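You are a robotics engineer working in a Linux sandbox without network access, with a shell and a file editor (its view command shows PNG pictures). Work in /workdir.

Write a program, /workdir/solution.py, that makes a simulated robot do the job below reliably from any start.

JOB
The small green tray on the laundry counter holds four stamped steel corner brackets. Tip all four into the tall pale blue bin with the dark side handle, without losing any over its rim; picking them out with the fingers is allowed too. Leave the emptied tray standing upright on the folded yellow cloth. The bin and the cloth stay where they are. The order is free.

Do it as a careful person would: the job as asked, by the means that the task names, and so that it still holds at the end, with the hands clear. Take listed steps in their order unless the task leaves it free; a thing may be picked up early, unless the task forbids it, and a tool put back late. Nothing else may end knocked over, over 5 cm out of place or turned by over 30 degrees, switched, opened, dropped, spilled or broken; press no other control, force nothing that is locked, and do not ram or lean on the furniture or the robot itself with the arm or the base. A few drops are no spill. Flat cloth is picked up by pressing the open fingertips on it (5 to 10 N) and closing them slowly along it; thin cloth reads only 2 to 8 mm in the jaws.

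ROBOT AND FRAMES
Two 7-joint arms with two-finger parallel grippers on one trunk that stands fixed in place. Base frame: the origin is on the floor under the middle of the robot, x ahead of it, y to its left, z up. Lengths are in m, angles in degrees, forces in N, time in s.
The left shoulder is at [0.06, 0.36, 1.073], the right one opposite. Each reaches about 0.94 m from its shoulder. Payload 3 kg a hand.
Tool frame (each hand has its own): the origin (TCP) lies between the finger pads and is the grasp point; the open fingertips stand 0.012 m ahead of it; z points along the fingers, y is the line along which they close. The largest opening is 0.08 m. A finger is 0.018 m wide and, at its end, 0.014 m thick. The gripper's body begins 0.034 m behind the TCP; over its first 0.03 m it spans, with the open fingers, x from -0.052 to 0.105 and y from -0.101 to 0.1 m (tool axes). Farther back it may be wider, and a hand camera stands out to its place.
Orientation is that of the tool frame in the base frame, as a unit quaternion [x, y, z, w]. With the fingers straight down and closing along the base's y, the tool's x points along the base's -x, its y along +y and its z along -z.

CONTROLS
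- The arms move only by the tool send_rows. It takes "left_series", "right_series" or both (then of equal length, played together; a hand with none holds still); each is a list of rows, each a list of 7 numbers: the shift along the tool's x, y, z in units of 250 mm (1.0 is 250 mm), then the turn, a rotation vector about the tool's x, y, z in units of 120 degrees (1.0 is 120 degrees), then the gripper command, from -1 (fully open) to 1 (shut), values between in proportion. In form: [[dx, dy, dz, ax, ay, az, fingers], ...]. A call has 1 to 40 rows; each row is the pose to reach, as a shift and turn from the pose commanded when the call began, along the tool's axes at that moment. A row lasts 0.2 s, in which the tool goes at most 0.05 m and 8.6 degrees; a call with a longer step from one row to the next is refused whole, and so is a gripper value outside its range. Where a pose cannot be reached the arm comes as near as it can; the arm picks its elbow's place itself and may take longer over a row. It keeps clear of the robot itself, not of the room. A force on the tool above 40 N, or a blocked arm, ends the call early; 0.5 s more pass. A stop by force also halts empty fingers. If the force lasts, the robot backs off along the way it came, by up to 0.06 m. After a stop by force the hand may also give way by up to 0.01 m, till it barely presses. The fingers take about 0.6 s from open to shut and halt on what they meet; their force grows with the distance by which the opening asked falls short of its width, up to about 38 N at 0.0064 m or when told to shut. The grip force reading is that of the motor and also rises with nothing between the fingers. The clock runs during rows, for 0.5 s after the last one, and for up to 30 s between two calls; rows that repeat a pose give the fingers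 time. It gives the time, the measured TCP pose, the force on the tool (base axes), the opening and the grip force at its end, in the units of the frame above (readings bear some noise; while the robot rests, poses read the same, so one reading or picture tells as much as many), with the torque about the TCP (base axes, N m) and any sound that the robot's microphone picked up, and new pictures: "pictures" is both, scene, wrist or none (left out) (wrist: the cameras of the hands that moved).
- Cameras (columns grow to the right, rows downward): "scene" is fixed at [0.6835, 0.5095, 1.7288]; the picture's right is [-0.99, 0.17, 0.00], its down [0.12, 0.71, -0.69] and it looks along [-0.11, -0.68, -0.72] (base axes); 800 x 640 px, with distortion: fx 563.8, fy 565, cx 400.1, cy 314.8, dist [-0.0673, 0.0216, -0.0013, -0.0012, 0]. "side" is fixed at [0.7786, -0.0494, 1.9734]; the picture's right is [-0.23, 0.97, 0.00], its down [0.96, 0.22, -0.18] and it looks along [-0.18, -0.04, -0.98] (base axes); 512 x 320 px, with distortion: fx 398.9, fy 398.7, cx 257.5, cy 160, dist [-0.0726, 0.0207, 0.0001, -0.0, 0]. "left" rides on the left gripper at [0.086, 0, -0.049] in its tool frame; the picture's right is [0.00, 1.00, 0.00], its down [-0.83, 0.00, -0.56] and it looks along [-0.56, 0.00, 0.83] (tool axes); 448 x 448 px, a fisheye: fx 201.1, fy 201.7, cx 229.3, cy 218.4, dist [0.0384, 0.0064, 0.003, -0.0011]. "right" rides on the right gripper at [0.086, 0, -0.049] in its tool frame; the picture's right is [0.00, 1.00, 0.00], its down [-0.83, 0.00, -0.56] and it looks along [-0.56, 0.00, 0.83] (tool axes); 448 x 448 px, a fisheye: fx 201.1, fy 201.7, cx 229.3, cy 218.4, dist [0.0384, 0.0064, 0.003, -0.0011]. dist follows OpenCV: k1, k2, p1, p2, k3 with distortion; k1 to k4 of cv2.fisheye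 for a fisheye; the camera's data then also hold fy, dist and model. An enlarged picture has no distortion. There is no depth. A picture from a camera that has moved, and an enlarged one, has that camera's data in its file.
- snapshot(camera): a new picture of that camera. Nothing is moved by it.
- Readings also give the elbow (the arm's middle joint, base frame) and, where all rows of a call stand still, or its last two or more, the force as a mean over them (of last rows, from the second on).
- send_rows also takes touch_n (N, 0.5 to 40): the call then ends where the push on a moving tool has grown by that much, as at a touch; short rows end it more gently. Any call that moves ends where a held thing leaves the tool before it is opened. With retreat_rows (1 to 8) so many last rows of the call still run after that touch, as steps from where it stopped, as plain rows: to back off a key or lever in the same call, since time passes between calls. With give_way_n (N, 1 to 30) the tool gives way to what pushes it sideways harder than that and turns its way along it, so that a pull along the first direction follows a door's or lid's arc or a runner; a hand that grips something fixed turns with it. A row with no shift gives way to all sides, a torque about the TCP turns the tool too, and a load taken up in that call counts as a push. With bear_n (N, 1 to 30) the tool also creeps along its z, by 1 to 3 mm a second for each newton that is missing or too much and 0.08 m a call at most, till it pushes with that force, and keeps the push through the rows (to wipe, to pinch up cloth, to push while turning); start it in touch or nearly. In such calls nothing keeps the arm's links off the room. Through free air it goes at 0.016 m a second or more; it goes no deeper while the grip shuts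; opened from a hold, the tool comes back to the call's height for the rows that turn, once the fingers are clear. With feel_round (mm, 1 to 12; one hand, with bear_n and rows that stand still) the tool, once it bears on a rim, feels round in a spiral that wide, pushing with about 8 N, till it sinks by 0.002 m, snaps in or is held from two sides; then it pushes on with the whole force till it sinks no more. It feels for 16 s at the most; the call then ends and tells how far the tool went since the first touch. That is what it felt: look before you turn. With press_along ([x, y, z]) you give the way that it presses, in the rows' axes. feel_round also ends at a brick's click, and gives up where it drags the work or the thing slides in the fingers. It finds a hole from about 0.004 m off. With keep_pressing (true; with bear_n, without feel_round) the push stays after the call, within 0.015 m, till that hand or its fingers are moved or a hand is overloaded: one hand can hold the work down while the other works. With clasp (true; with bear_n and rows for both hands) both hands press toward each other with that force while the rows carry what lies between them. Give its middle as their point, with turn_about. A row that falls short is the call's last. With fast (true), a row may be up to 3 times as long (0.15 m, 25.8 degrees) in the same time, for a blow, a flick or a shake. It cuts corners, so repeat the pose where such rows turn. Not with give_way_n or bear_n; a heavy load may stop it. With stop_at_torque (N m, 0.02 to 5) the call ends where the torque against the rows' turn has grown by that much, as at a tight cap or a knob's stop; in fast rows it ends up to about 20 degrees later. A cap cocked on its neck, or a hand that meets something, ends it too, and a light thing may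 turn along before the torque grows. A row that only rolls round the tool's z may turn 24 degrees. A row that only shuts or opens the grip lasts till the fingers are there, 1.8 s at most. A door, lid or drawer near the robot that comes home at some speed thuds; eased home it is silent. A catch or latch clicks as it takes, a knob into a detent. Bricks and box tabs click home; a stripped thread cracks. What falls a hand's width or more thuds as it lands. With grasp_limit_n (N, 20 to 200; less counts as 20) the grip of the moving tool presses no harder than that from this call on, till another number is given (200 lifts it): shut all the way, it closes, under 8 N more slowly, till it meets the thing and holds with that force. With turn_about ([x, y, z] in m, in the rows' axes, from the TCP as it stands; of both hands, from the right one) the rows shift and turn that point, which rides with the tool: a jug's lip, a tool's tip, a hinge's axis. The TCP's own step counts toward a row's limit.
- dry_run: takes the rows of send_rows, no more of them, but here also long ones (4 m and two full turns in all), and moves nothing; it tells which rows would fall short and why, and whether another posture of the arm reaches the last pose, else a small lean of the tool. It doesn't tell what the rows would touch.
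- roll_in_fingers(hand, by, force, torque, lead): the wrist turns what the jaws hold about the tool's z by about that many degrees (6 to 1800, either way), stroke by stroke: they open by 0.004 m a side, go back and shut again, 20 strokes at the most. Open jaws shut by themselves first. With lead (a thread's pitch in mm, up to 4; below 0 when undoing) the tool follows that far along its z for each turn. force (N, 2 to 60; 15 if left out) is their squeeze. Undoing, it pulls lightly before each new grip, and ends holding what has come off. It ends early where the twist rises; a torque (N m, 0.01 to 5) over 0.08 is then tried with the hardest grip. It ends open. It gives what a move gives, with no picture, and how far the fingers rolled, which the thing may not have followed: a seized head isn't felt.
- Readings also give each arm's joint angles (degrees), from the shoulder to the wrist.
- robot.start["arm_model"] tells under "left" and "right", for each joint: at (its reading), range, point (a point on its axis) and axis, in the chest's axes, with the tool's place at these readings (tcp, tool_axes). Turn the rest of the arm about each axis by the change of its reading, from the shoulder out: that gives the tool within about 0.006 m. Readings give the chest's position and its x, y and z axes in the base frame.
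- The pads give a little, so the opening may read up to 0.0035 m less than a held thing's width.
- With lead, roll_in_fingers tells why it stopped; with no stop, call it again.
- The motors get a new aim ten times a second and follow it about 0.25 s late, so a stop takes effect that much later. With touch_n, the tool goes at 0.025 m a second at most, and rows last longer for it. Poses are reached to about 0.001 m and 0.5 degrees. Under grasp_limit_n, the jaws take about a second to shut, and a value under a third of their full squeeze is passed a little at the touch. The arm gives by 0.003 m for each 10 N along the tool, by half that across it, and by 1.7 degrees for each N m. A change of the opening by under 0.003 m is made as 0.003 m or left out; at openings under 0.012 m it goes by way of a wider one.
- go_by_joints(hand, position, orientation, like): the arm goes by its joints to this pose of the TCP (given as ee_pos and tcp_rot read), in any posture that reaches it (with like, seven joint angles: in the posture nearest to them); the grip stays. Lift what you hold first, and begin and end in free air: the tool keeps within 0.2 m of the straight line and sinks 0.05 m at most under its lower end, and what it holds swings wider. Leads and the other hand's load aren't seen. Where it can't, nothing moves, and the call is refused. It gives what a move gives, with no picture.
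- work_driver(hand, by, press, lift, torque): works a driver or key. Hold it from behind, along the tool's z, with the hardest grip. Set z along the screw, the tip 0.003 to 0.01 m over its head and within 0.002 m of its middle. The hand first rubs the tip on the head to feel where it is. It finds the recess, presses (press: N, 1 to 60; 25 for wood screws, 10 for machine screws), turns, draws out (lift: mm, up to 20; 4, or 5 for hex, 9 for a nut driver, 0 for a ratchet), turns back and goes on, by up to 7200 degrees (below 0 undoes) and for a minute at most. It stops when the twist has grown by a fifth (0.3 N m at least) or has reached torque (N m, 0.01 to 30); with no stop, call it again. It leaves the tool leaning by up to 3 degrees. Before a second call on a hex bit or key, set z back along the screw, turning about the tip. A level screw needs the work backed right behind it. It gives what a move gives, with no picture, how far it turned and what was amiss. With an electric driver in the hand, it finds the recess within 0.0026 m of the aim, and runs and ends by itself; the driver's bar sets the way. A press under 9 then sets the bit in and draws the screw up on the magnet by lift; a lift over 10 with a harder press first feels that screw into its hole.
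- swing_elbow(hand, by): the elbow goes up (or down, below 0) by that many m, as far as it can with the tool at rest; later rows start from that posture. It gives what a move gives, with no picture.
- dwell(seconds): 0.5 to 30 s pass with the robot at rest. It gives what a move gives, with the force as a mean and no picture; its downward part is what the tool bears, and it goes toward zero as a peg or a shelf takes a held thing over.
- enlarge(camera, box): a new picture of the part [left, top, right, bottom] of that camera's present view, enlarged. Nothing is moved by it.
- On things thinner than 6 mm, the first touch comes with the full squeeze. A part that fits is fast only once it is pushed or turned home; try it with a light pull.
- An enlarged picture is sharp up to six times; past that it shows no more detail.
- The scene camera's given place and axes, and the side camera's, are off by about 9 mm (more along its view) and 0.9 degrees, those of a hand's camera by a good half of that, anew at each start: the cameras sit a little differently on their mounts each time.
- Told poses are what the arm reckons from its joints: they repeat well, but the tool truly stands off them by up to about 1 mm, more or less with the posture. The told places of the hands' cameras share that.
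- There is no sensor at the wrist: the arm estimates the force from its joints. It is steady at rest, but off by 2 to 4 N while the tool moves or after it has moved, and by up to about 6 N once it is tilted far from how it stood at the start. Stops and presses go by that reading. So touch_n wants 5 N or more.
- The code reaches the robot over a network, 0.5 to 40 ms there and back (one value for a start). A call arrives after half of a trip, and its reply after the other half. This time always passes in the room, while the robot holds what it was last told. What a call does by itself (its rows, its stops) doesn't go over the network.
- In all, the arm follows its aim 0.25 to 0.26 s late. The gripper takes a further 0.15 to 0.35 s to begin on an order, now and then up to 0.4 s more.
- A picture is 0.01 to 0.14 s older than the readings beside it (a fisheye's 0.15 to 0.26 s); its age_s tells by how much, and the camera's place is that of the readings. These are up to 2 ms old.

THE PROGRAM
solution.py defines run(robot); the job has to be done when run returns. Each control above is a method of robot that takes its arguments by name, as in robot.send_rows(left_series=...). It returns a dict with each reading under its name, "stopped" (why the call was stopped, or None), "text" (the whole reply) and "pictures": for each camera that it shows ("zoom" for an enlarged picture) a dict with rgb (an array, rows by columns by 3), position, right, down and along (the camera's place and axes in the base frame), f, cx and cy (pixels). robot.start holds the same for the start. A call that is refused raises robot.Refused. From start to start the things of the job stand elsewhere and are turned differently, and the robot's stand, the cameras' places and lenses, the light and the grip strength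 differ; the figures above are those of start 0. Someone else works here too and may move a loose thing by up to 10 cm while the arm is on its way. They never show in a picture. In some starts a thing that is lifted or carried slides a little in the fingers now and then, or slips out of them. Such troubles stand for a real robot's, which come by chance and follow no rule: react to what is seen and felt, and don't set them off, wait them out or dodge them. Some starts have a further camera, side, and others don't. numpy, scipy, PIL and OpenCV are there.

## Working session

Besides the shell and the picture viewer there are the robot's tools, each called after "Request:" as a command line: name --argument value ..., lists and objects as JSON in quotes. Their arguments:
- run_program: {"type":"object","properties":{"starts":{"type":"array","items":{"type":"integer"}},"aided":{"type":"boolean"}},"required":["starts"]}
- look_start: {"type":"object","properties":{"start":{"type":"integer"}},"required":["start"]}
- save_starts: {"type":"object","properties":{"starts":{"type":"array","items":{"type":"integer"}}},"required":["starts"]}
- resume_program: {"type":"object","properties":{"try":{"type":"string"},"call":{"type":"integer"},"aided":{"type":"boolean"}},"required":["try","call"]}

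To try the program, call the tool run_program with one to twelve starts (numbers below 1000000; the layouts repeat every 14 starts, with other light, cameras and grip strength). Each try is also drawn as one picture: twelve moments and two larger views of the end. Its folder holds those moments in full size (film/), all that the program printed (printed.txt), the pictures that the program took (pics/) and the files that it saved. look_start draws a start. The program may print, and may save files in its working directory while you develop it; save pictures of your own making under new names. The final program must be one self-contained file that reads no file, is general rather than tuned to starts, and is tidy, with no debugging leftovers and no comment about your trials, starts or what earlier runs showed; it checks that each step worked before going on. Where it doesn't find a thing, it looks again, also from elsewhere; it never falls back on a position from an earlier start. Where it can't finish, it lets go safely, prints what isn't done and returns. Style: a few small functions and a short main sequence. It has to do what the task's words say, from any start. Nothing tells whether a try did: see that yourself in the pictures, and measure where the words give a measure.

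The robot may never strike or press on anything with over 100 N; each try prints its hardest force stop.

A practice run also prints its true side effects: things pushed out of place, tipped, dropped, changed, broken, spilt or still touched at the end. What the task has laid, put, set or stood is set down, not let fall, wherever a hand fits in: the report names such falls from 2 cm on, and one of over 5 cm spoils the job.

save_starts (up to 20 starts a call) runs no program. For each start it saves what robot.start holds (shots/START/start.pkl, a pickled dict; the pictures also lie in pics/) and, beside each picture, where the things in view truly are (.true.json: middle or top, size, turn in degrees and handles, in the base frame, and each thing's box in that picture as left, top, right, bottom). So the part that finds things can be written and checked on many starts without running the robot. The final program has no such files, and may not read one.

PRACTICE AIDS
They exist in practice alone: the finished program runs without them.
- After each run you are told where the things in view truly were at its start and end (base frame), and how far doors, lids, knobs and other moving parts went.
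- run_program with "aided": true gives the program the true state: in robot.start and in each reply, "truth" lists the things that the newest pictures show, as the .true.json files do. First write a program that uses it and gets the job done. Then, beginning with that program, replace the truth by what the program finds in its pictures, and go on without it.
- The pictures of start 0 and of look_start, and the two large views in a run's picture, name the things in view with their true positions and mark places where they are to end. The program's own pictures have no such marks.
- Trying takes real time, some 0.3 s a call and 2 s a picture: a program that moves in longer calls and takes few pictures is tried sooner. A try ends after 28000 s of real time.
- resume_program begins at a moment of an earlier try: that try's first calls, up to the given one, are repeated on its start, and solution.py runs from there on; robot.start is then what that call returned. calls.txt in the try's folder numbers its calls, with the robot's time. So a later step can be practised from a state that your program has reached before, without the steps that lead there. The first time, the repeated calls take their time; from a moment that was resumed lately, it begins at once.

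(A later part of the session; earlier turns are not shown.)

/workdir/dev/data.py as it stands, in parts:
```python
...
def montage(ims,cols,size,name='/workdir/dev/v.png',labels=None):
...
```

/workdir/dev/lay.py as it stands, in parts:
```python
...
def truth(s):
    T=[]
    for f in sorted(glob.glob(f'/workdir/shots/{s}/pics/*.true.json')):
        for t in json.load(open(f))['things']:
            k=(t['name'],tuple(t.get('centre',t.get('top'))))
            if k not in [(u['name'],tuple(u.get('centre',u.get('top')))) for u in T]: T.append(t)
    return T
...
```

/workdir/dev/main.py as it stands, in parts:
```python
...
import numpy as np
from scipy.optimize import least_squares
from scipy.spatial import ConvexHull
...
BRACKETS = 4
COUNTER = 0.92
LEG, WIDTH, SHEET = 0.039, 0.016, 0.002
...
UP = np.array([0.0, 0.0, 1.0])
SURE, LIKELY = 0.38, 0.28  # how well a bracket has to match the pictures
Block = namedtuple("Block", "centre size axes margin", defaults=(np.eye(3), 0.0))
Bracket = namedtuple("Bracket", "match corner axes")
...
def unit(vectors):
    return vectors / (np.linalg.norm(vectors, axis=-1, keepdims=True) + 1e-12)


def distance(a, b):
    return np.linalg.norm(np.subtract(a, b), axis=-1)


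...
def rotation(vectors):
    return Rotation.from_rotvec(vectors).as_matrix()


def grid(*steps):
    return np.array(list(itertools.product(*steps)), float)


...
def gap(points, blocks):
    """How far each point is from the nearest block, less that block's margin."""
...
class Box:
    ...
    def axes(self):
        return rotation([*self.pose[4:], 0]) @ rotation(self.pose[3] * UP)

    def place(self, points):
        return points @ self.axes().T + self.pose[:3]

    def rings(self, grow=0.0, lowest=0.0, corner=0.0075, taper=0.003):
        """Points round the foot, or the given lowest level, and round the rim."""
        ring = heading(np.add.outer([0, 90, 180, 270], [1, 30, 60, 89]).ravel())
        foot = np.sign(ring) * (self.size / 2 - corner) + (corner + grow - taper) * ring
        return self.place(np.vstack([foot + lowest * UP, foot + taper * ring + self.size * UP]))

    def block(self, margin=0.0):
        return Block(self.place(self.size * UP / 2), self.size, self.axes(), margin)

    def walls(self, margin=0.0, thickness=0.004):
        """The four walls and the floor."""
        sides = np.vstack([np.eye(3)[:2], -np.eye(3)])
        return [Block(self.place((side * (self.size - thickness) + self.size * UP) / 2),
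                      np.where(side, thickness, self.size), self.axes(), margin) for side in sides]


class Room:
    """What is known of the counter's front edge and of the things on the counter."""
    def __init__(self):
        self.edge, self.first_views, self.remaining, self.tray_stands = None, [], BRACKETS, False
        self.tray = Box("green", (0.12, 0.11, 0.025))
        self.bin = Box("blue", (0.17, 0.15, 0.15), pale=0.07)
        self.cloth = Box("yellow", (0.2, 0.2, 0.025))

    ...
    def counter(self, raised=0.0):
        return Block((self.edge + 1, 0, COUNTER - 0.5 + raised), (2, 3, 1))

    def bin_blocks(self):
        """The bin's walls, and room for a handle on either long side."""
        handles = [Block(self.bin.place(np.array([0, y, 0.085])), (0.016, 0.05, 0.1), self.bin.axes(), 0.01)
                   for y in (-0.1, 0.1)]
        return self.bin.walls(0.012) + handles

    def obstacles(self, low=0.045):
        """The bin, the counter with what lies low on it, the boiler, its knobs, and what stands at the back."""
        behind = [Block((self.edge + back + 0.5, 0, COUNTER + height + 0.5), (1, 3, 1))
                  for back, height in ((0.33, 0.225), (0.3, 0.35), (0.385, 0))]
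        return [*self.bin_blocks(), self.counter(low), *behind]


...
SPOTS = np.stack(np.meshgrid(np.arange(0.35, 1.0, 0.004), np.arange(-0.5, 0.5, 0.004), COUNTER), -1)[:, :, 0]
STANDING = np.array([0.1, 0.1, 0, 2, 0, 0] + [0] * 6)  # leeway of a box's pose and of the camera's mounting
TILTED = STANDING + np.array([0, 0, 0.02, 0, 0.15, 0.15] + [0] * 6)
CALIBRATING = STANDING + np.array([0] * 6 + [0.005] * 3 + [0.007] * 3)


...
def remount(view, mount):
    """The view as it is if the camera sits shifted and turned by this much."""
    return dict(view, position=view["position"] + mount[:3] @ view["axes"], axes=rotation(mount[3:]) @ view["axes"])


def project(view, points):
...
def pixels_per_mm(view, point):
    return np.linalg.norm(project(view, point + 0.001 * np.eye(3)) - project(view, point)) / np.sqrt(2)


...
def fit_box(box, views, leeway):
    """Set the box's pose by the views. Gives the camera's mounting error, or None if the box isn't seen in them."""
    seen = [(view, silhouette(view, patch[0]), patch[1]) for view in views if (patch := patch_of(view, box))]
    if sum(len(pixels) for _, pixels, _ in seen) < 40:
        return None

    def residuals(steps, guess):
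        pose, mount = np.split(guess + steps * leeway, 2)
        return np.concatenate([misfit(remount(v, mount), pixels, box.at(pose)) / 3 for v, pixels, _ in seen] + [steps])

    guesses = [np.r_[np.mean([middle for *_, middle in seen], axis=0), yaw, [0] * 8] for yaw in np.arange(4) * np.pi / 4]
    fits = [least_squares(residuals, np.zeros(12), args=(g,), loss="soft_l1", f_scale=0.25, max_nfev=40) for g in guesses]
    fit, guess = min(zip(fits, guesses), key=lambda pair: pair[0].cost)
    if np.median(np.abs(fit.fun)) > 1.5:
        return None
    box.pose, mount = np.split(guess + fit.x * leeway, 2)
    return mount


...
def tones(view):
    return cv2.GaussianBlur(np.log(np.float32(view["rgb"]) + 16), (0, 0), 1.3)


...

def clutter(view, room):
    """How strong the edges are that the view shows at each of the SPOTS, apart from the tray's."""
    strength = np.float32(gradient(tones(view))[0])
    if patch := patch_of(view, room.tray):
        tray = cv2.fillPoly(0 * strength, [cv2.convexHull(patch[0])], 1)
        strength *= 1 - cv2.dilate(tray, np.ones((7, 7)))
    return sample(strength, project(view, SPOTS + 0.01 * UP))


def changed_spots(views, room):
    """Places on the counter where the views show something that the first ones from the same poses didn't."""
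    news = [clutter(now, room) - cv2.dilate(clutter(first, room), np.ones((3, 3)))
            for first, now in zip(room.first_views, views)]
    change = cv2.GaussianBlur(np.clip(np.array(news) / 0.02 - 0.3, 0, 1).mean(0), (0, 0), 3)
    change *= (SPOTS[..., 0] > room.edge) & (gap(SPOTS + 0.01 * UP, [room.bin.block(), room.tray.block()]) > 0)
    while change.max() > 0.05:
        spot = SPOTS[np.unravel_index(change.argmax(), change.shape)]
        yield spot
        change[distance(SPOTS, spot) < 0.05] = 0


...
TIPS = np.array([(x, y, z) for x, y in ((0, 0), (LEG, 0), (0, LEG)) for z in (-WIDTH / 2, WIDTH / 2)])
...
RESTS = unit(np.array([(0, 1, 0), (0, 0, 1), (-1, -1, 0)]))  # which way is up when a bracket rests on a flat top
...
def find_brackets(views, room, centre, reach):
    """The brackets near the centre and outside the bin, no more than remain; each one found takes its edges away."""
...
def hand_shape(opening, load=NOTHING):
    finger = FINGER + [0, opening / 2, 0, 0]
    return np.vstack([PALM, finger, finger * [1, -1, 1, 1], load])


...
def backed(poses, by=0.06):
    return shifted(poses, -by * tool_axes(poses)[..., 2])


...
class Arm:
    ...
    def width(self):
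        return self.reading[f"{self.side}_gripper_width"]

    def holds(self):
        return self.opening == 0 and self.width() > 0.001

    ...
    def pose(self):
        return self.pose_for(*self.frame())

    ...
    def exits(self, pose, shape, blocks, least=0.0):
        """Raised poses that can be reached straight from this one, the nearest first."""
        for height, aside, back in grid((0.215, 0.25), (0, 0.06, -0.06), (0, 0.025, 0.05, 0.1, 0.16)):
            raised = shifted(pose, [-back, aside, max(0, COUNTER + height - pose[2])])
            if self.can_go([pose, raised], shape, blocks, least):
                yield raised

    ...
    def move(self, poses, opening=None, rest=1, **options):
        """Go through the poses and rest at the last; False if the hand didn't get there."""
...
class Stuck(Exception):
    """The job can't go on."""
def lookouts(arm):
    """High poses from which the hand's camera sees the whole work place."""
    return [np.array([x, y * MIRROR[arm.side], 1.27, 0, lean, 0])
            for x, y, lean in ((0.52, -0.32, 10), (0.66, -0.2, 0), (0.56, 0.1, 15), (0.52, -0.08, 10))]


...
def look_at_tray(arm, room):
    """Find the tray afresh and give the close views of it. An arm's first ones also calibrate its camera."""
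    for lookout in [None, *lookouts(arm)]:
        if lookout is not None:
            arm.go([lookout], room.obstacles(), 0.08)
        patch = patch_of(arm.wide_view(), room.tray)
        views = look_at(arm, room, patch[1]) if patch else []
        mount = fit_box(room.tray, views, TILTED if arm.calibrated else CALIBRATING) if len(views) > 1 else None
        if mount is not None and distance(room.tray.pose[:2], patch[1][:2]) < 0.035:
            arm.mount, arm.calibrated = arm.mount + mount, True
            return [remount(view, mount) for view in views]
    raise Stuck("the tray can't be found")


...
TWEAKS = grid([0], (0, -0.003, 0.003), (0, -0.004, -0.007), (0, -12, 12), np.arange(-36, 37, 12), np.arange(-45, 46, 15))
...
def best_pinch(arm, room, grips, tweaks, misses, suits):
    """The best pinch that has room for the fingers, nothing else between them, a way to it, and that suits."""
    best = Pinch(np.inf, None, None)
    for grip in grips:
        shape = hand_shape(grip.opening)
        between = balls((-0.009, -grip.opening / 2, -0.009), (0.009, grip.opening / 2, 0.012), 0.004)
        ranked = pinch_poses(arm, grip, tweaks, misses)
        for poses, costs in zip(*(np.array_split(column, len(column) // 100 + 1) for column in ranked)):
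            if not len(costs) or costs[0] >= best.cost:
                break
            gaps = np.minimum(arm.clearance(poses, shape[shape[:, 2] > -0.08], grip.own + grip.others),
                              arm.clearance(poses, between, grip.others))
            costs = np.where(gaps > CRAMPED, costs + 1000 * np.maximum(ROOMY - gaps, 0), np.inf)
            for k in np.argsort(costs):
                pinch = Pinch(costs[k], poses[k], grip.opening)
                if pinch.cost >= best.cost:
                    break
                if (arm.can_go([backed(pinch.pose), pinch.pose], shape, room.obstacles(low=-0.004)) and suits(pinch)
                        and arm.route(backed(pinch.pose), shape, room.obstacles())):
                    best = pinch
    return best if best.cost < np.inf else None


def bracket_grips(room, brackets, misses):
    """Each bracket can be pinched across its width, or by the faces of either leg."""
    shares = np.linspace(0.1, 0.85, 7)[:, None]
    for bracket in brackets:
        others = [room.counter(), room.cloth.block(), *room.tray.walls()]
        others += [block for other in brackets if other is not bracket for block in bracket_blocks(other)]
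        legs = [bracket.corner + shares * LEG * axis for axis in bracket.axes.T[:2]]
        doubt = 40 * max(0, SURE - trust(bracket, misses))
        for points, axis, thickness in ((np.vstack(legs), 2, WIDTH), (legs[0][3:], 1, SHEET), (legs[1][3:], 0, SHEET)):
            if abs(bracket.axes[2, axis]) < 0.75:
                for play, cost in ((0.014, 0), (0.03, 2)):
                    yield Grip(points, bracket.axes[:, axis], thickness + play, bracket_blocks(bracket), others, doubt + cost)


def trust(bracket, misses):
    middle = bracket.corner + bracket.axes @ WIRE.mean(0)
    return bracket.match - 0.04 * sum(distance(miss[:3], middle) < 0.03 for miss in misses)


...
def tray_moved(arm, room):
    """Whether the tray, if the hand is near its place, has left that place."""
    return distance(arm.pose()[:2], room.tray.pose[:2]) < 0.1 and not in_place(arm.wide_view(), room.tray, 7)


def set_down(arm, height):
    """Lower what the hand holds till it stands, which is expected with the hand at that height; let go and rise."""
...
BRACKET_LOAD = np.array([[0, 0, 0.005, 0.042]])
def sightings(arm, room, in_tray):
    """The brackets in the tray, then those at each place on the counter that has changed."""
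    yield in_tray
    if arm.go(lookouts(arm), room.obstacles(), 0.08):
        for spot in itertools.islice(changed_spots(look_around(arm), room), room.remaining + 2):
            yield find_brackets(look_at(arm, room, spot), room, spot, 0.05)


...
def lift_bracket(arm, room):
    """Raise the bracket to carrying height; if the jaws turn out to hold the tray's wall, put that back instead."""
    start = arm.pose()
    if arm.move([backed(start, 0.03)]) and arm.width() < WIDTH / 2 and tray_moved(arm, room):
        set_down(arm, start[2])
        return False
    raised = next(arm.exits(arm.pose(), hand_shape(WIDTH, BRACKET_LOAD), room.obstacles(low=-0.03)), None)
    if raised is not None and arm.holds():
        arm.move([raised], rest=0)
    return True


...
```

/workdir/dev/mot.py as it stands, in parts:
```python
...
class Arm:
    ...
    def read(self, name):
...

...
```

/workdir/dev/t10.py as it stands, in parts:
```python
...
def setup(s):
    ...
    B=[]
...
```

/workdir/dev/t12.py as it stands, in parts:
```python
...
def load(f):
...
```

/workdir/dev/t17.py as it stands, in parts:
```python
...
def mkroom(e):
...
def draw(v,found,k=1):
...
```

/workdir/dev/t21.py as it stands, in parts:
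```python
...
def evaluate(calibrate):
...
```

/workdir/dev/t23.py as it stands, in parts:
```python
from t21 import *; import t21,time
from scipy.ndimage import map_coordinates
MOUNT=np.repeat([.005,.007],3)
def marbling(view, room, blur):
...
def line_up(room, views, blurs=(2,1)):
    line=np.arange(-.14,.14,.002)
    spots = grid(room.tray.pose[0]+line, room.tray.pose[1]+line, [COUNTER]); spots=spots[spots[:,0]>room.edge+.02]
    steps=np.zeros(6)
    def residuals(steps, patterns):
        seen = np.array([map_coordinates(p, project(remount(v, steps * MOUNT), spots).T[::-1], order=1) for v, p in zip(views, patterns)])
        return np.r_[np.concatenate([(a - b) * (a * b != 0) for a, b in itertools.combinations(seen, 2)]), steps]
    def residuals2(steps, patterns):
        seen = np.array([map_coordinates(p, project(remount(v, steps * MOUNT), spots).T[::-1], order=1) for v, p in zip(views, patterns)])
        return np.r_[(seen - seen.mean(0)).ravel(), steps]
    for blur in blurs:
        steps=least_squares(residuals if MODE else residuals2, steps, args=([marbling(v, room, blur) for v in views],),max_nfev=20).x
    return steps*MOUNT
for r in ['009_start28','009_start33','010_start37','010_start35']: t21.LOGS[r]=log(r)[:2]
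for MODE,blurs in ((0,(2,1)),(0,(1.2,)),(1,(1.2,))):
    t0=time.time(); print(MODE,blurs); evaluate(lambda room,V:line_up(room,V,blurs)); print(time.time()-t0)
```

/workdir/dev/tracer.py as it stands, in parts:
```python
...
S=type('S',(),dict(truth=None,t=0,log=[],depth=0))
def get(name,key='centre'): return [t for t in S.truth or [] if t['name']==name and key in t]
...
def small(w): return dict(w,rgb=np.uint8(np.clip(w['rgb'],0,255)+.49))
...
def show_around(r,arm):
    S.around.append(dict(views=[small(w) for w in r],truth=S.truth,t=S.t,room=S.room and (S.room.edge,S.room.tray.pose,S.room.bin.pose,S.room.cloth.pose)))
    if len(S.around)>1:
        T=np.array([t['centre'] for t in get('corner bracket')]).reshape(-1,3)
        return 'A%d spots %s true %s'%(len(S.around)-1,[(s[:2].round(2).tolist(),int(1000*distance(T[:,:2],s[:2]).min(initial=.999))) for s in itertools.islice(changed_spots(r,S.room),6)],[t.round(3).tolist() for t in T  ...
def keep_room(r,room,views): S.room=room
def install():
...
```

View /workdir/dev/v.png

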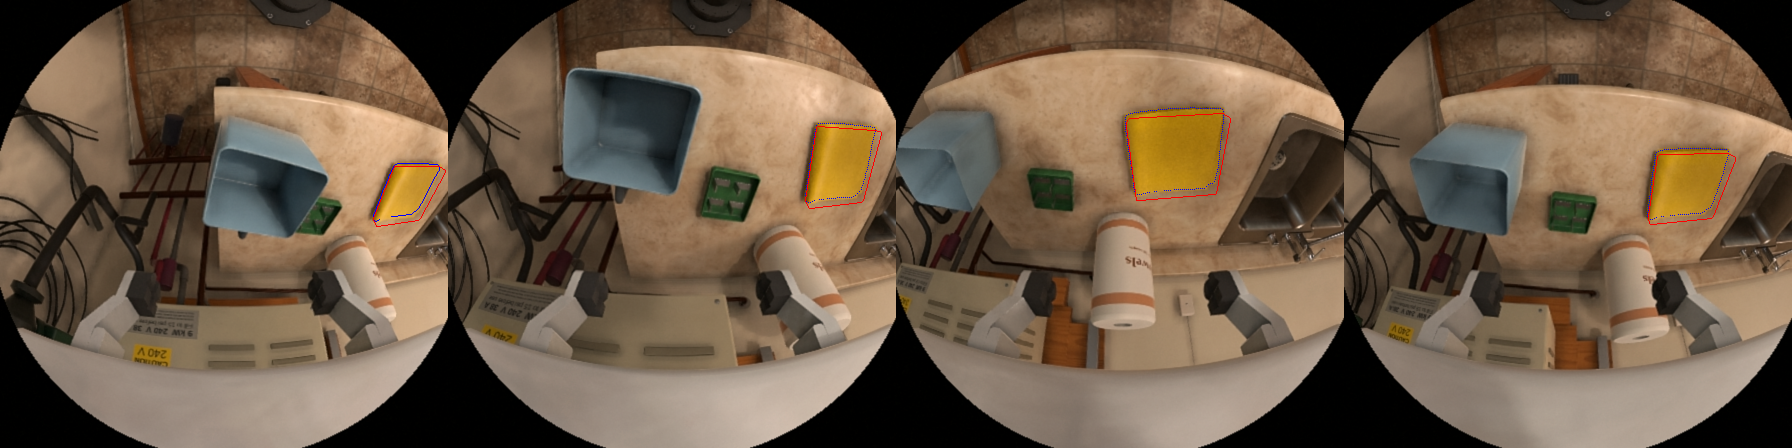

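```bash
cd /workdir; python - <<'E'
s=open('dev/t23.py').read()
a=s.index('    for blur in blurs:'); b=s.index('    return steps*MOUNT')
s=s[:a]+'''    for blur in blurs:
        P=[marbling(v, room, blur) for v in views]; f=lambda x:(residuals if MODE else residuals2)(x,P)
        for _ in range(N):
            slopes = np.stack([f(steps + d) - f(steps - d) for d in 0.1 * np.eye(6)], -1) / 0.2
            steps = steps - np.linalg.lstsq(slopes, f(steps), rcond=None)[0]
'''+s[b:]
s=s[:s.index('for MODE,blurs')]+'''for MODE,blurs,N in ((0,(1.2,),15),(1,(1.2,),15),(1,(2,1),10)):
    t0=time.time(); print(MODE,blurs); evaluate(lambda room,V:line_up(room,V,blurs)); print(time.time()-t0)
'''
open('dev/t23.py','w').write(s)
E
python dev/t23.py
```

```text
0 (1.2,)
42 [-0.8 -1.   0.2  0.3  1.1  4.2]  | 0.51 [0.3 1.  0.1] | 0.47 [0.3 1.3 0.9]
43 [ 0.3 -1.9  0.5  2.8  1.7  4.9]  | 0.49 [-0.8  0.1  0.9] | 0.45 [-0.6 -0.1  0.4]
44 [ 0.  -1.   0.3  2.2  2.1  1.7]  | 0.52 [ 0.9 -1.  -0.4] | 0.52 [ 0.9 -0.8 -0.9]
45 [-0.7 -0.   1.4 -3.3 -0.7 -0.3]  | 0.51 [-0.2  0.8  0.4] | 0.50 [-0.3  0.3  0.5]
46 [-0.4 -1.2  0.2  2.8  1.5  1.9]  | 0.50 [-0.6 -0.4  0.2] | 0.51 [-0.3 -0.1  0.1]
28 [-1.8 -2.9 -0.6  7.5 -1.2  4.3]  | 0.52 [-0.8 -1.   0.2] | 0.50 [-0.8 -0.8  0.7]
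33 [1.8 0.2 0.6 0.  5.3 2.5]  | 0.51 [1.4 0.1 0.4] | 0.48 [0.5 0.5 0.9]
37 [ 0.6 -1.2 -1.1  0.5  0.5 -1. ]  | 0.54 [-0.6  0.6  0.2] | 0.53 [-0.7  1.2 -0.4]
35 [-0.3 -0.6  0.6 -1.  -0.4 -0.1]  | 0.52 [-0.4  0.2  0. ] | 0.49 [-0.6  0.2 -0.6]
28.520411014556885
1 (1.2,)
42 [-0.7 -0.8  0.5 -0.5  1.4  5.4]  | 0.50 [0.2 1.  0.3] | 0.47 [0.3 1.2 1.2]
43 [ 0.2 -1.5  0.4  1.5  1.3  5.7]  | 0.49 [-0.7  0.1  1. ] | 0.46 [-0.4 -0.2  0.7]
44 [-0.2 -0.6  0.1  1.3  1.4 -0.4]  | 0.51 [ 0.9 -0.9 -0.3] | 0.52 [ 0.9 -0.8 -0.2]
45 [-0.4 -0.6  1.3 -1.5 -0.1  0.6]  | 0.51 [-0.2  0.8  0. ] | 0.49 [-0.3  0.2  0.4]
46 [-0.4 -1.1  0.3  2.5  0.9  3.1]  | 0.50 [-0.6 -0.3  0.1] | 0.51 [-0.3 -0.1 -0.3]
28 [-1.8 -2.4 -1.3  5.9 -1.1  6.2]  | 0.52 [-0.8 -0.9  0.2] | 0.50 [-0.9 -0.8  0.5]
33 [ 2.   0.2  0.9 -0.   6.4  2.3]  | 0.50 [ 1.5 -0.1  0.5] | 0.47 [0.7 0.6 0.8]
37 [ 0.7 -0.7 -1.4 -1.   0.8 -0.9]  | 0.54 [-0.5  0.6  0.3] | 0.53 [-0.7  1.3 -0.1]
35 [-0.  -0.5  0.7 -0.9  0.7 -0.4]  | 0.52 [-0.5  0.3  0.6] | 0.50 [-0.6  0.3 -0.5]
30.437698364257812
1 (2, 1)
42 [-0.7 -0.8  0.6 -0.7  1.2  5.4]  | 0.50 [0.1 0.9 0.4] | 0.47 [0.3 1.2 0.7]
43 [ 0.2 -1.7  0.4  2.1  1.2  5.6]  | 0.49 [-0.7  0.1  0.9] | 0.45 [-0.5 -0.2  0.6]
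44 [-0.3 -0.5  0.   0.9  1.1  0.2]  | 0.52 [ 0.9 -0.9  0. ] | 0.52 [ 0.9 -0.8 -0.3]
45 [-0.3 -0.5  1.3 -1.8  0.3  0.9]  | 0.51 [-0.2  0.8  0.3] | 0.49 [-0.4  0.3  0.1]
46 [-0.7 -1.2  0.3  2.8  0.2  3. ]  | 0.50 [-0.6 -0.4  0.3] | 0.51 [-0.5 -0.4 -0.2]
28 [-2.2 -2.8 -0.4  6.7 -2.6  7.6]  | 0.52 [-0.9 -1.2  0. ] | 0.50 [-1.  -1.2  0.9]
33 [2.2 0.  1.1 0.5 7.5 1.3]  | 0.50 [1.6 0.1 0.3] | 0.47 [0.6 0.7 1.5]
37 [ 0.9 -0.8 -0.9 -1.   1.6 -0.3]  | 0.54 [-0.4  0.6 -0. ] | 0.53 [-0.6  1.3 -0.1]
35 [-0.2 -0.7  0.7 -0.5 -0.1 -0.8]  | 0.52 [-0.6  0.2  0.3] | 0.49 [-0.5  0.2 -0.4]
32.06286931037903
```

```bash
cd /workdir; python - <<'E'
s=open('dev/main.py').read()
def rep(a,b):
    global s
    assert s.count(a)==1,(s.count(a),a)
    s=s.replace(a,b)
rep("from scipy.optimize","from scipy.ndimage import map_coordinates\nfrom scipy.optimize")
rep('''CALIBRATING = STANDING + np.array([0] * 6 + [0.005] * 3 + [0.007] * 3)
''','''MOUNT = np.repeat([0.005, 0.007], 3)
CALIBRATING = np.r_[STANDING[:6], MOUNT]
''')
rep("    if np.median(np.abs(fit.fun)) > 1.5:\n","    if np.median(np.abs(fit.fun)) > 15 * box.size[0]:\n")
rep('''def clutter(view, room):
''','''def marbling(view, room):
    """The fine pattern of the bare counter round the tray."""
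    grey, scale = tones(view).mean(-1), pixels_per_mm(view, room.tray.pose[:3])
    pattern = np.tanh((cv2.GaussianBlur(grey, (0, 0), 1.4 * scale) - cv2.GaussianBlur(grey, (0, 0), 4 * scale)) / 0.015)
    for box in (room.tray, room.bin, room.cloth):
        cv2.fillPoly(pattern, [cv2.convexHull(np.int32(project(view, box.rings(0.012))))], 0)
    return pattern


def line_up(views, room, mount):
    """Refine the camera's mounting error till the marbling lines up in the views."""
    spots = grid(*np.add.outer(room.tray.pose[:2], np.arange(-0.14, 0.14, 0.002)), [COUNTER])
    spots = spots[spots[:, 0] > room.edge + 0.02]
    patterns = [marbling(remount(view, mount), room) for view in views]

    def residuals(steps):
        seen = np.array([map_coordinates(pattern, project(remount(view, steps * MOUNT), spots).T[::-1], order=1)
                         for view, pattern in zip(views, patterns)])
        return np.r_[(seen - seen.mean(0)).ravel(), steps]

    steps = mount / MOUNT
    for _ in range(15):
        slopes = np.stack([residuals(steps + d) - residuals(steps - d) for d in 0.1 * np.eye(6)], -1) / 0.2
        steps = steps - np.linalg.lstsq(slopes, residuals(steps), rcond=None)[0]
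    return steps * MOUNT


def clutter(view, room):
''')
rep('''            arm.mount, arm.calibrated = arm.mount + mount, True
            return [remount(view, mount) for view in views]
    raise Stuck("the tray can't be found")
''','''            if not arm.calibrated:
                arm.mount, arm.calibrated = line_up(views, room, mount), True
                views = [remount(view, arm.mount) for view in views]
                fit_box(room.tray, views, TILTED)
            return views
    raise Stuck("the tray can't be found")
''')
open('dev/main.py','w').write(s)
t=open('dev/tracer.py').read()
t=t.replace("if len(S.around)>1:","if len(S.around)>1 and S.room.tray.pose is not None:")
open('dev/tracer.py','w').write(t)
E
python dev/digest.py 013_start45 | grep -v "go FAILED" | cut -c1-200 | head -24
cat > dev/t25.py <<'E'
from t17 import *; import main
def cases(runs):
    for r in runs:
        A=pickle.load(open(f'/workdir/runs/{r}/around.pkl','rb')); seen=[]
        for a in A[1:]:
            if a['room'] is None or a['room'][1] is None: continue
            room=Room(); room.edge,room.tray.pose,room.bin.pose,room.cloth.pose=a['room']; room.first_views=A[0]['views']
            T=np.array([t['centre'] for t in a['truth'] if t['name']=='corner bracket']).reshape(-1,3)
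            T=T[(gap(T,[room.bin.block()])>0)&(gap(T*[1,1,0]+.93*UP,[room.tray.block()])>0)]
            key=tuple(np.round(T.ravel(),2))
            if key not in seen: seen.append(key); yield r,a,room,T
if __name__=='__main__':
  ims=[]
  for r,a,room,T in cases(['013_start43','013_start46']):
    for f,v in zip(room.first_views,a['views']):
        c0,c1=clutter(f,room),clutter(v,room); print(np.percentile(c1[90:150,45:110],[25,50,75,90]))
        ims.append(np.uint8(np.clip(np.dstack([c1,c0,c0])/0.06,0,1)*255)[40:200,:160])
  montage(ims,4,400)
E
python dev/t25.py
```

```text
== 013_start45
30 L0 at [ 0.56 -0.07]: 0.50/1 0.48/2 0.47/2 0.45/2
50 move_tray #32 True to [ 0.658 -0.028 0.92 ]
60 L1 at [ 0.66 -0.03]: 0.47/3 0.46/2 0.43/3 0.43/2 +
115 L2 at [ 0.66 -0.03]: 0.51/3 0.48/3 0.44/2 +
169 L3 at [ 0.66 -0.03]: 0.48/2 0.47/2
189 FUMBLE [ 0.674 -0.091 1.135]
189 drop_in_bin #131 False
200 L4 at [ 0.66 -0.03]: 0.49/2 0.29/63 +
253 L5 at [ 0.66 -0.03]: 0.30/227
253 best_pinch 4.4 [ 0.736 0.005 0.948 4.138 -0.701 9.682] 0.016
273 look_around A1 spots [([0.53, -0.09], 302), ([0.57, -0.06], 285), ([0.61, -0.11], 226), ([0.51, -0.04], 348), ([0.7, -0.1], 162), ([0.58, -0.0], 316)] true [[0.199, -0.296, 0.008]]
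283 L6 at [ 0.53 -0.09]: 
283 best_pinch NONE
295 L7 at [ 0.57 -0.06]: 
295 best_pinch NONE
308 L8 at [ 0.61 -0.11]: 
308 best_pinch NONE
321 take #228 False width 0.0160
331 L9 at [ 0.66 -0.03]: 0.29/227
331 best_pinch 4.3 [ 0.738 -0.031 0.944 1.783 -0.065 2.077] 0.016
351 look_around A2 spots [([0.53, -0.09], 302), ([0.61, -0.11], 226), ([0.57, -0.06], 285), ([0.51, -0.04], 348), ([0.7, -0.1], 162), ([0.58, -0.0], 313)] true [[0.199, -0.296, 0.008]]
361 L10 at [ 0.53 -0.09]: 
361 best_pinch NONE
[0.         0.01131962 0.03057805 0.10108521]
[0.         0.01134518 0.02465271 0.05415528]
[0.         0.01233778 0.02457684 0.04085122]
[0.         0.01071827 0.02305894 0.04859438]
[0.         0.01536353 0.05954832 0.16942947]
[0.         0.01605221 0.04534866 0.1368447 ]
[0.         0.01611938 0.03271114 0.06250944]
[0.         0.01565678 0.03772881 0.08904362]
```

View /workdir/dev/v.png

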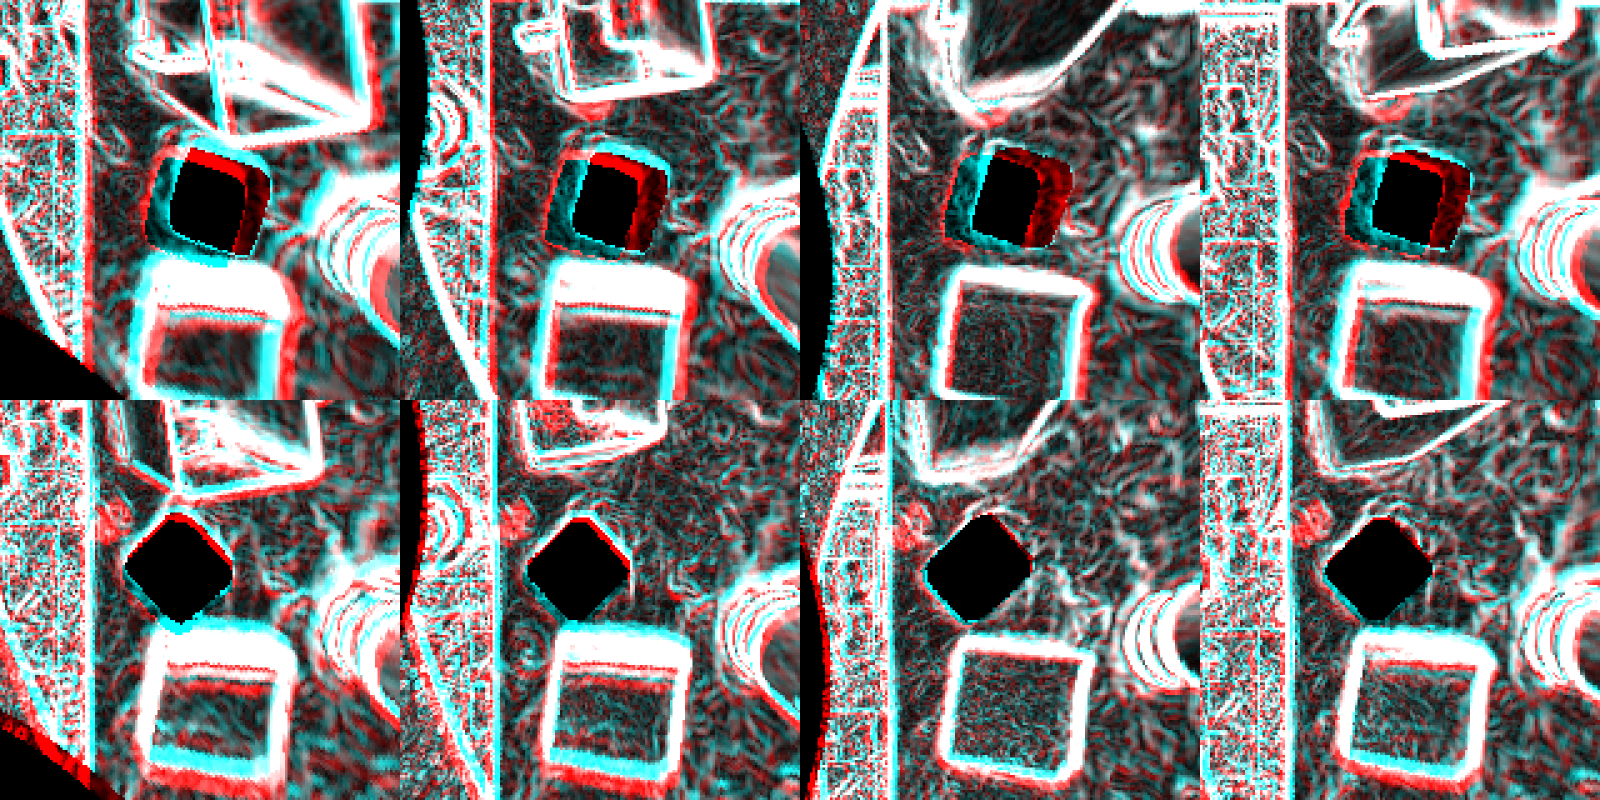

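```bash
cd /workdir; python - <<'E'
s=open('dev/main.py').read()
def rep(a,b):
    global s
    assert s.count(a)==1,(s.count(a),a)
    s=s.replace(a,b)
rep('''def clutter(view, room):
    """How strong the edges are that the view shows at each of the SPOTS, apart from the tray's."""
''','''def clutter(view, room, at_tray):
    """How strong the edges are that the view shows at each of the SPOTS; the tray is covered with a plain value."""
''')
rep("        strength *= 1 - cv2.dilate(tray, np.ones((7, 7)))\n","        strength[cv2.dilate(tray, np.ones((7, 7))) > 0] = at_tray\n")
rep("clutter(now, room) - cv2.dilate(clutter(first, room), np","clutter(now, room, 0) - cv2.dilate(clutter(first, room, 0.025), np")
open('dev/main.py','w').write(s)
t=open('dev/tracer.py').read()
t=t.replace("def keep_room(r,room,views): S.room=room","def keep_room(r,room,views): S.room=room; S.around[0]['views']=[small(w) for w in views]")
open('dev/tracer.py','w').write(t)
E
cat > dev/t26.py <<'E'
from t17 import *; import main,sys
from multiprocessing import Pool
cv2.setNumThreads(1); main.LIKELY=0.24
def work(r):
    L=log(r); m=line_up(L[0]['views'],mkroom(L[0]),np.zeros(6)) if r<'014' else np.zeros(6); out=[]; seen=[]
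    for k,e in enumerate(L):
        if len(e['views'])<2: continue
        T=np.array([t['centre'] for t in e['truth'] or [] if t['name']=='corner bracket' and 'centre' in t]).reshape(-1,3)
        key=(tuple(np.round(e['centre'][:2]/0.02)),tuple(sorted(map(tuple,np.round(T[np.abs(T-e['centre'])[:,:2].max(1)<0.12]/0.004)))))
        if key in seen: continue
        seen.append(key); room=mkroom(e); V=[remount(v,m) for v in e['views']]; reach=e.get('reach',0.08); attray=distance(e['centre'][:2],e['room'][1][:2])<.002
        if attray: fit_box(room.tray,V,TILTED)
        room.remaining=min(4,room.remaining+1); F=find_brackets(V,room,e['centre'],reach)
        out.append((r,k,attray,[(b.match,distance(T,b.corner+b.axes@[.019,.019,0]).min(initial=9),(b.corner+b.axes@[.019,.019,0]).round(3).tolist()) for b in F],int((np.abs(T-e['centre'])[:,:2].max(1)<reach).sum())))
    return out
if __name__=='__main__':
    R=sum(Pool(2).map(work,sys.argv[1:],1),[]); pickle.dump(R,open('/workdir/dev/scores.pkl','wb'))
    for at in (True,False):
        for nm,lo,hi in (('true',0,.006),('near',.006,.025),('false',.025,99)):
            x=sorted(f[0] for r in R if r[2]==at for f in r[3] if lo<=f[1]<hi); print(at,nm,len(x),np.round(x[:12] if nm=='true' else x[-12:],2))
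    for r in R:
        if sum(f[1]<.006 for f in r[3])<r[4] or any(f[1]>.006 and f[0]>.32 for f in r[3]): print(r[0],r[1],r[2],r[4],[(round(float(f[0]),2),int(f[1]*1000),f[2]) for f in r[3] if f[1]>.006])
E
OMP_NUM_THREADS=1 timeout 560 python dev/t26.py 013_start42 013_start43 013_start44 013_start45 013_start46
```

```text
True true 84 [0.3  0.31 0.39 0.4  0.4  0.4  0.41 0.42 0.43 0.43 0.43 0.43]
True near 1 [0.3]
True false 10 [0.24 0.24 0.25 0.27 0.27 0.28 0.29 0.29 0.32 0.33]
False true 8 [0.35 0.43 0.43 0.45 0.47 0.48 0.52 0.57]
False near 2 [0.28 0.31]
False false 2 [0.25 0.27]
013_start44 3 True 3 [(0.33, 49, [0.719, 0.006, 0.935])]
```

```bash
cd /workdir; python - <<'E'
s=open('dev/main.py').read()
def rep(a,b):
    global s
    assert s.count(a)==1,(s.count(a),a)
    s=s.replace(a,b)
rep('''    def bin_blocks(self):
        """The bin's walls, and room for a handle on either long side."""
        handles = [Block(self.bin.place(np.array([0, y, 0.085])), (0.016, 0.05, 0.1), self.bin.axes(), 0.01)
                   for y in (-0.1, 0.1)]
        return self.bin.walls(0.012) + handles

    def obstacles(self, low=0.045):
''','''    def bin_blocks(self, margin=0.012):
        """The bin's walls, and its handle on each side where that may be."""
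        handles = [Block(self.bin.place(np.array([0, 0.1 * side, 0.085])), (0.016, 0.05, 0.1), self.bin.axes(), margin)
                   for side in self.handle_sides]
        return self.bin.walls(margin) + handles

    def obstacles(self, low=0.045, margin=0.012):
''')
rep("return [*self.bin_blocks(), self","return [*self.bin_blocks(margin), self")
rep('''        self.edge, self.first_views, self.remaining, self.tray_stands = None, [], BRACKETS, False
''','''        self.edge, self.first_views, self.handle_sides = None, [], (-1, 1)
        self.remaining, self.tray_stands = BRACKETS, False
''')
rep("shape, room.obstacles(low=-0.004)) and suits","shape, room.obstacles(-0.004, 0)) and suits")
rep('''        others = [room.counter(), room.cloth.block(), *room.tray.walls()]
''','''        others = [room.counter(), room.cloth.block(), *room.tray.walls(), *room.bin_blocks(0.002)]
''')
open('dev/main.py','w').write(s)
E
cat > dev/t27.py <<'E'
from t10 import *; import sys
from multiprocessing import Pool
def work(a):
    s,one=a; rng=np.random.default_rng(s); room,B,L,R=setup(s); R.move([lookouts(R)[3]]); room.tray.pose[:2]=.655,-.02
    if one:
        h=get(truth(s),'dehumidifier tank')
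        room.handle_sides=[np.sign((np.array(h[0]['centre'])-room.bin.pose[:3])@room.bin.axes()[:,1])]
    out=''
    while len(out)<12:
        up=RESTS[rng.choice(3,p=[.25,.6,.15])]; ax=rotation(rng.uniform(0,6.28)*UP)@Rotation.align_vectors(UP,up)[0].as_matrix(); P=TIPS@ax.T
        d=unit(np.r_[room.bin.pose[:2]-room.tray.pose[:2]+rng.normal(size=2)*.05,0]); c=np.r_[room.tray.pose[:2],.921-P[:,2].min()]
        for k in range(200):
            if gap(c+P,[room.bin.block()]).min()<0.002: break
            c=c+.002*d
        else: continue
        c=c-d*rng.uniform(0,.03)
        p=best_pinch(R,room,bracket_grips(room,[Bracket(.5,c,ax)],[]),TWEAKS,[],lambda _:True); out+='+' if p else '-'
    return out
if __name__=='__main__':
    for one in map(int,sys.argv[1:]):
        t0=time.time(); r=Pool(2).map(work,[(s,one) for s in range(14)],1); print(one,' '.join(r),''.join(r).count('+')/168,'%.0f s'%(time.time()-t0))
E
OMP_NUM_THREADS=1 timeout 570 python dev/t27.py 0 1
```

```text
0 +-+++++++--- +---+++-++-- +-+++++++++- -++-++-+-+-+ --+-+--+--++ -++++--+++-- ++-++-+---+- ---+-+----++ -------+---- ------------ -++--+--+--- -++--+++-+-+ +++-+--++++- -+++++++++-+ 0.49404761904761907 151 smultiprocessing.pool.RemoteTraceback: 
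"""
Traceback (most recent call last):
  File "/workdir/dev/t27.py", line 7, in work
    room.handle_sides=[np.sign((np.array(h[0]['centre'])-room.bin.pose[:3])@room.bin.axes()[:,1])]
                                         ~^^^
IndexError: list index out of range
"""

The above exception was the direct cause of the following exception:

Traceback (most recent call last):
  File "/workdir/dev/t27.py", line 21, in <module>
    t0=time.time(); r=Pool(2).map(work,[(s,one) for s in range(14)],1); print(one,' '.join(r),''.join(r).count('+')/168,'%.0f s'%(time.time()-t0))
                      ~~~~~~~~~~~^^^^^^^^^^^^^^^^^^^^^^^^^^^^^^^^^^^^^
IndexError: list index out of range
```

```bash
cd /workdir; python - <<'E'
s=open('dev/t27.py').read()
a=s.index("        h=get("); b=s.index("    out=''")
s=s[:a]+"        room.handle_sides=[-1] if one==1 else []\n"+s[b:]
open('dev/t27.py','w').write(s)
E
OMP_NUM_THREADS=1 timeout 570 python dev/t27.py 1 2
```

```text
1 +-+++++++--- +---+++-++-- +-+++++++++- -++-++-+-+-+ --+-+--+--++ -++++--+++-- ++-++-+---+- ---+-+----++ ---+---+---- ------------ -++--+--+--- -++--+++-+-+ +++-+--++++- -+++++++++-+ 0.5 140 s
2 +-+++++++--- +---+++-++-- +-+++++++++- -++-++-+-+-+ --+-+--+--++ -++++--+++-- ++-++-+---++ -+++-++--+++ ---+---+---- +++++----+++ -++-++--+-++ -++--+++-+-+ +++-+--++++- -+++++++++-+ 0.5952380952380952 109 s
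```

```bash
cd /workdir; python - <<'E'
s=open('dev/main.py').read()
def rep(a,b):
    global s
    assert s.count(a)==1,(s.count(a),a)
    s=s.replace(a,b)
rep('''        """The bin's walls, and its handle on each side where that may be."""
        handles = [Block(self.bin.place(np.array([0, 0.1 * side, 0.085])), (0.016, 0.05, 0.1), self.bin.axes(), margin)
                   for side in self.handle_sides]
''','''        """The bin's walls, and room for a handle on either long side."""
        handles = [Block(self.bin.place(np.array([0, y, 0.085])), (0.016, 0.05, 0.1), self.bin.axes(), margin)
                   for y in (-0.1, 0.1)]
''')
rep('''        self.edge, self.first_views, self.handle_sides = None, [], (-1, 1)
        self.remaining, self.tray_stands = BRACKETS, False
''','''        self.edge, self.first_views, self.remaining, self.tray_stands = None, [], BRACKETS, False
''')
rep('''            if abs(bracket.axes[2, axis]) < 0.75:
''','''            if abs(bracket.axes[2, axis]) < 0.75 and trust(bracket, misses) >= LIKELY:
''')
rep("room.remaining + 2)","room.remaining + 3)")
rep('''    start = arm.pose()
    if arm.move([backed(start, 0.03)]) and arm.width() < WIDTH / 2 and tray_moved(arm, room):
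        set_down(arm, start[2])
        return False
    raised = next(arm.exits(arm.pose(), hand_shape(WIDTH, BRACKET_LOAD), room.obstacles(low=-0.03)), None)
    if raised is not None and arm.holds():
        arm.move([raised], rest=0)
    return True
''','''    start = arm.pose()
    if arm.move([backed(start, 0.03)]) and arm.width() < WIDTH / 2 and tray_moved(arm, room):
        set_down(arm, start[2])
        return False
    hover = backed(start)
    raised = itertools.islice(arm.exits(hover, hand_shape(WIDTH), room.obstacles()), 1)
    arm.move([hover, *raised] if arm.holds() else [hover], rest=0)
    return True
''')
open('dev/main.py','w').write(s)
E
cat > solution.py <<'E'
import sys; sys.path.insert(0,'/workdir/dev')
import tracer
run=tracer.run
E
cp solution.py dev/stub.py; python -c "import sys; sys.path.insert(0,'dev'); import main"
```

```text
(no output)
```

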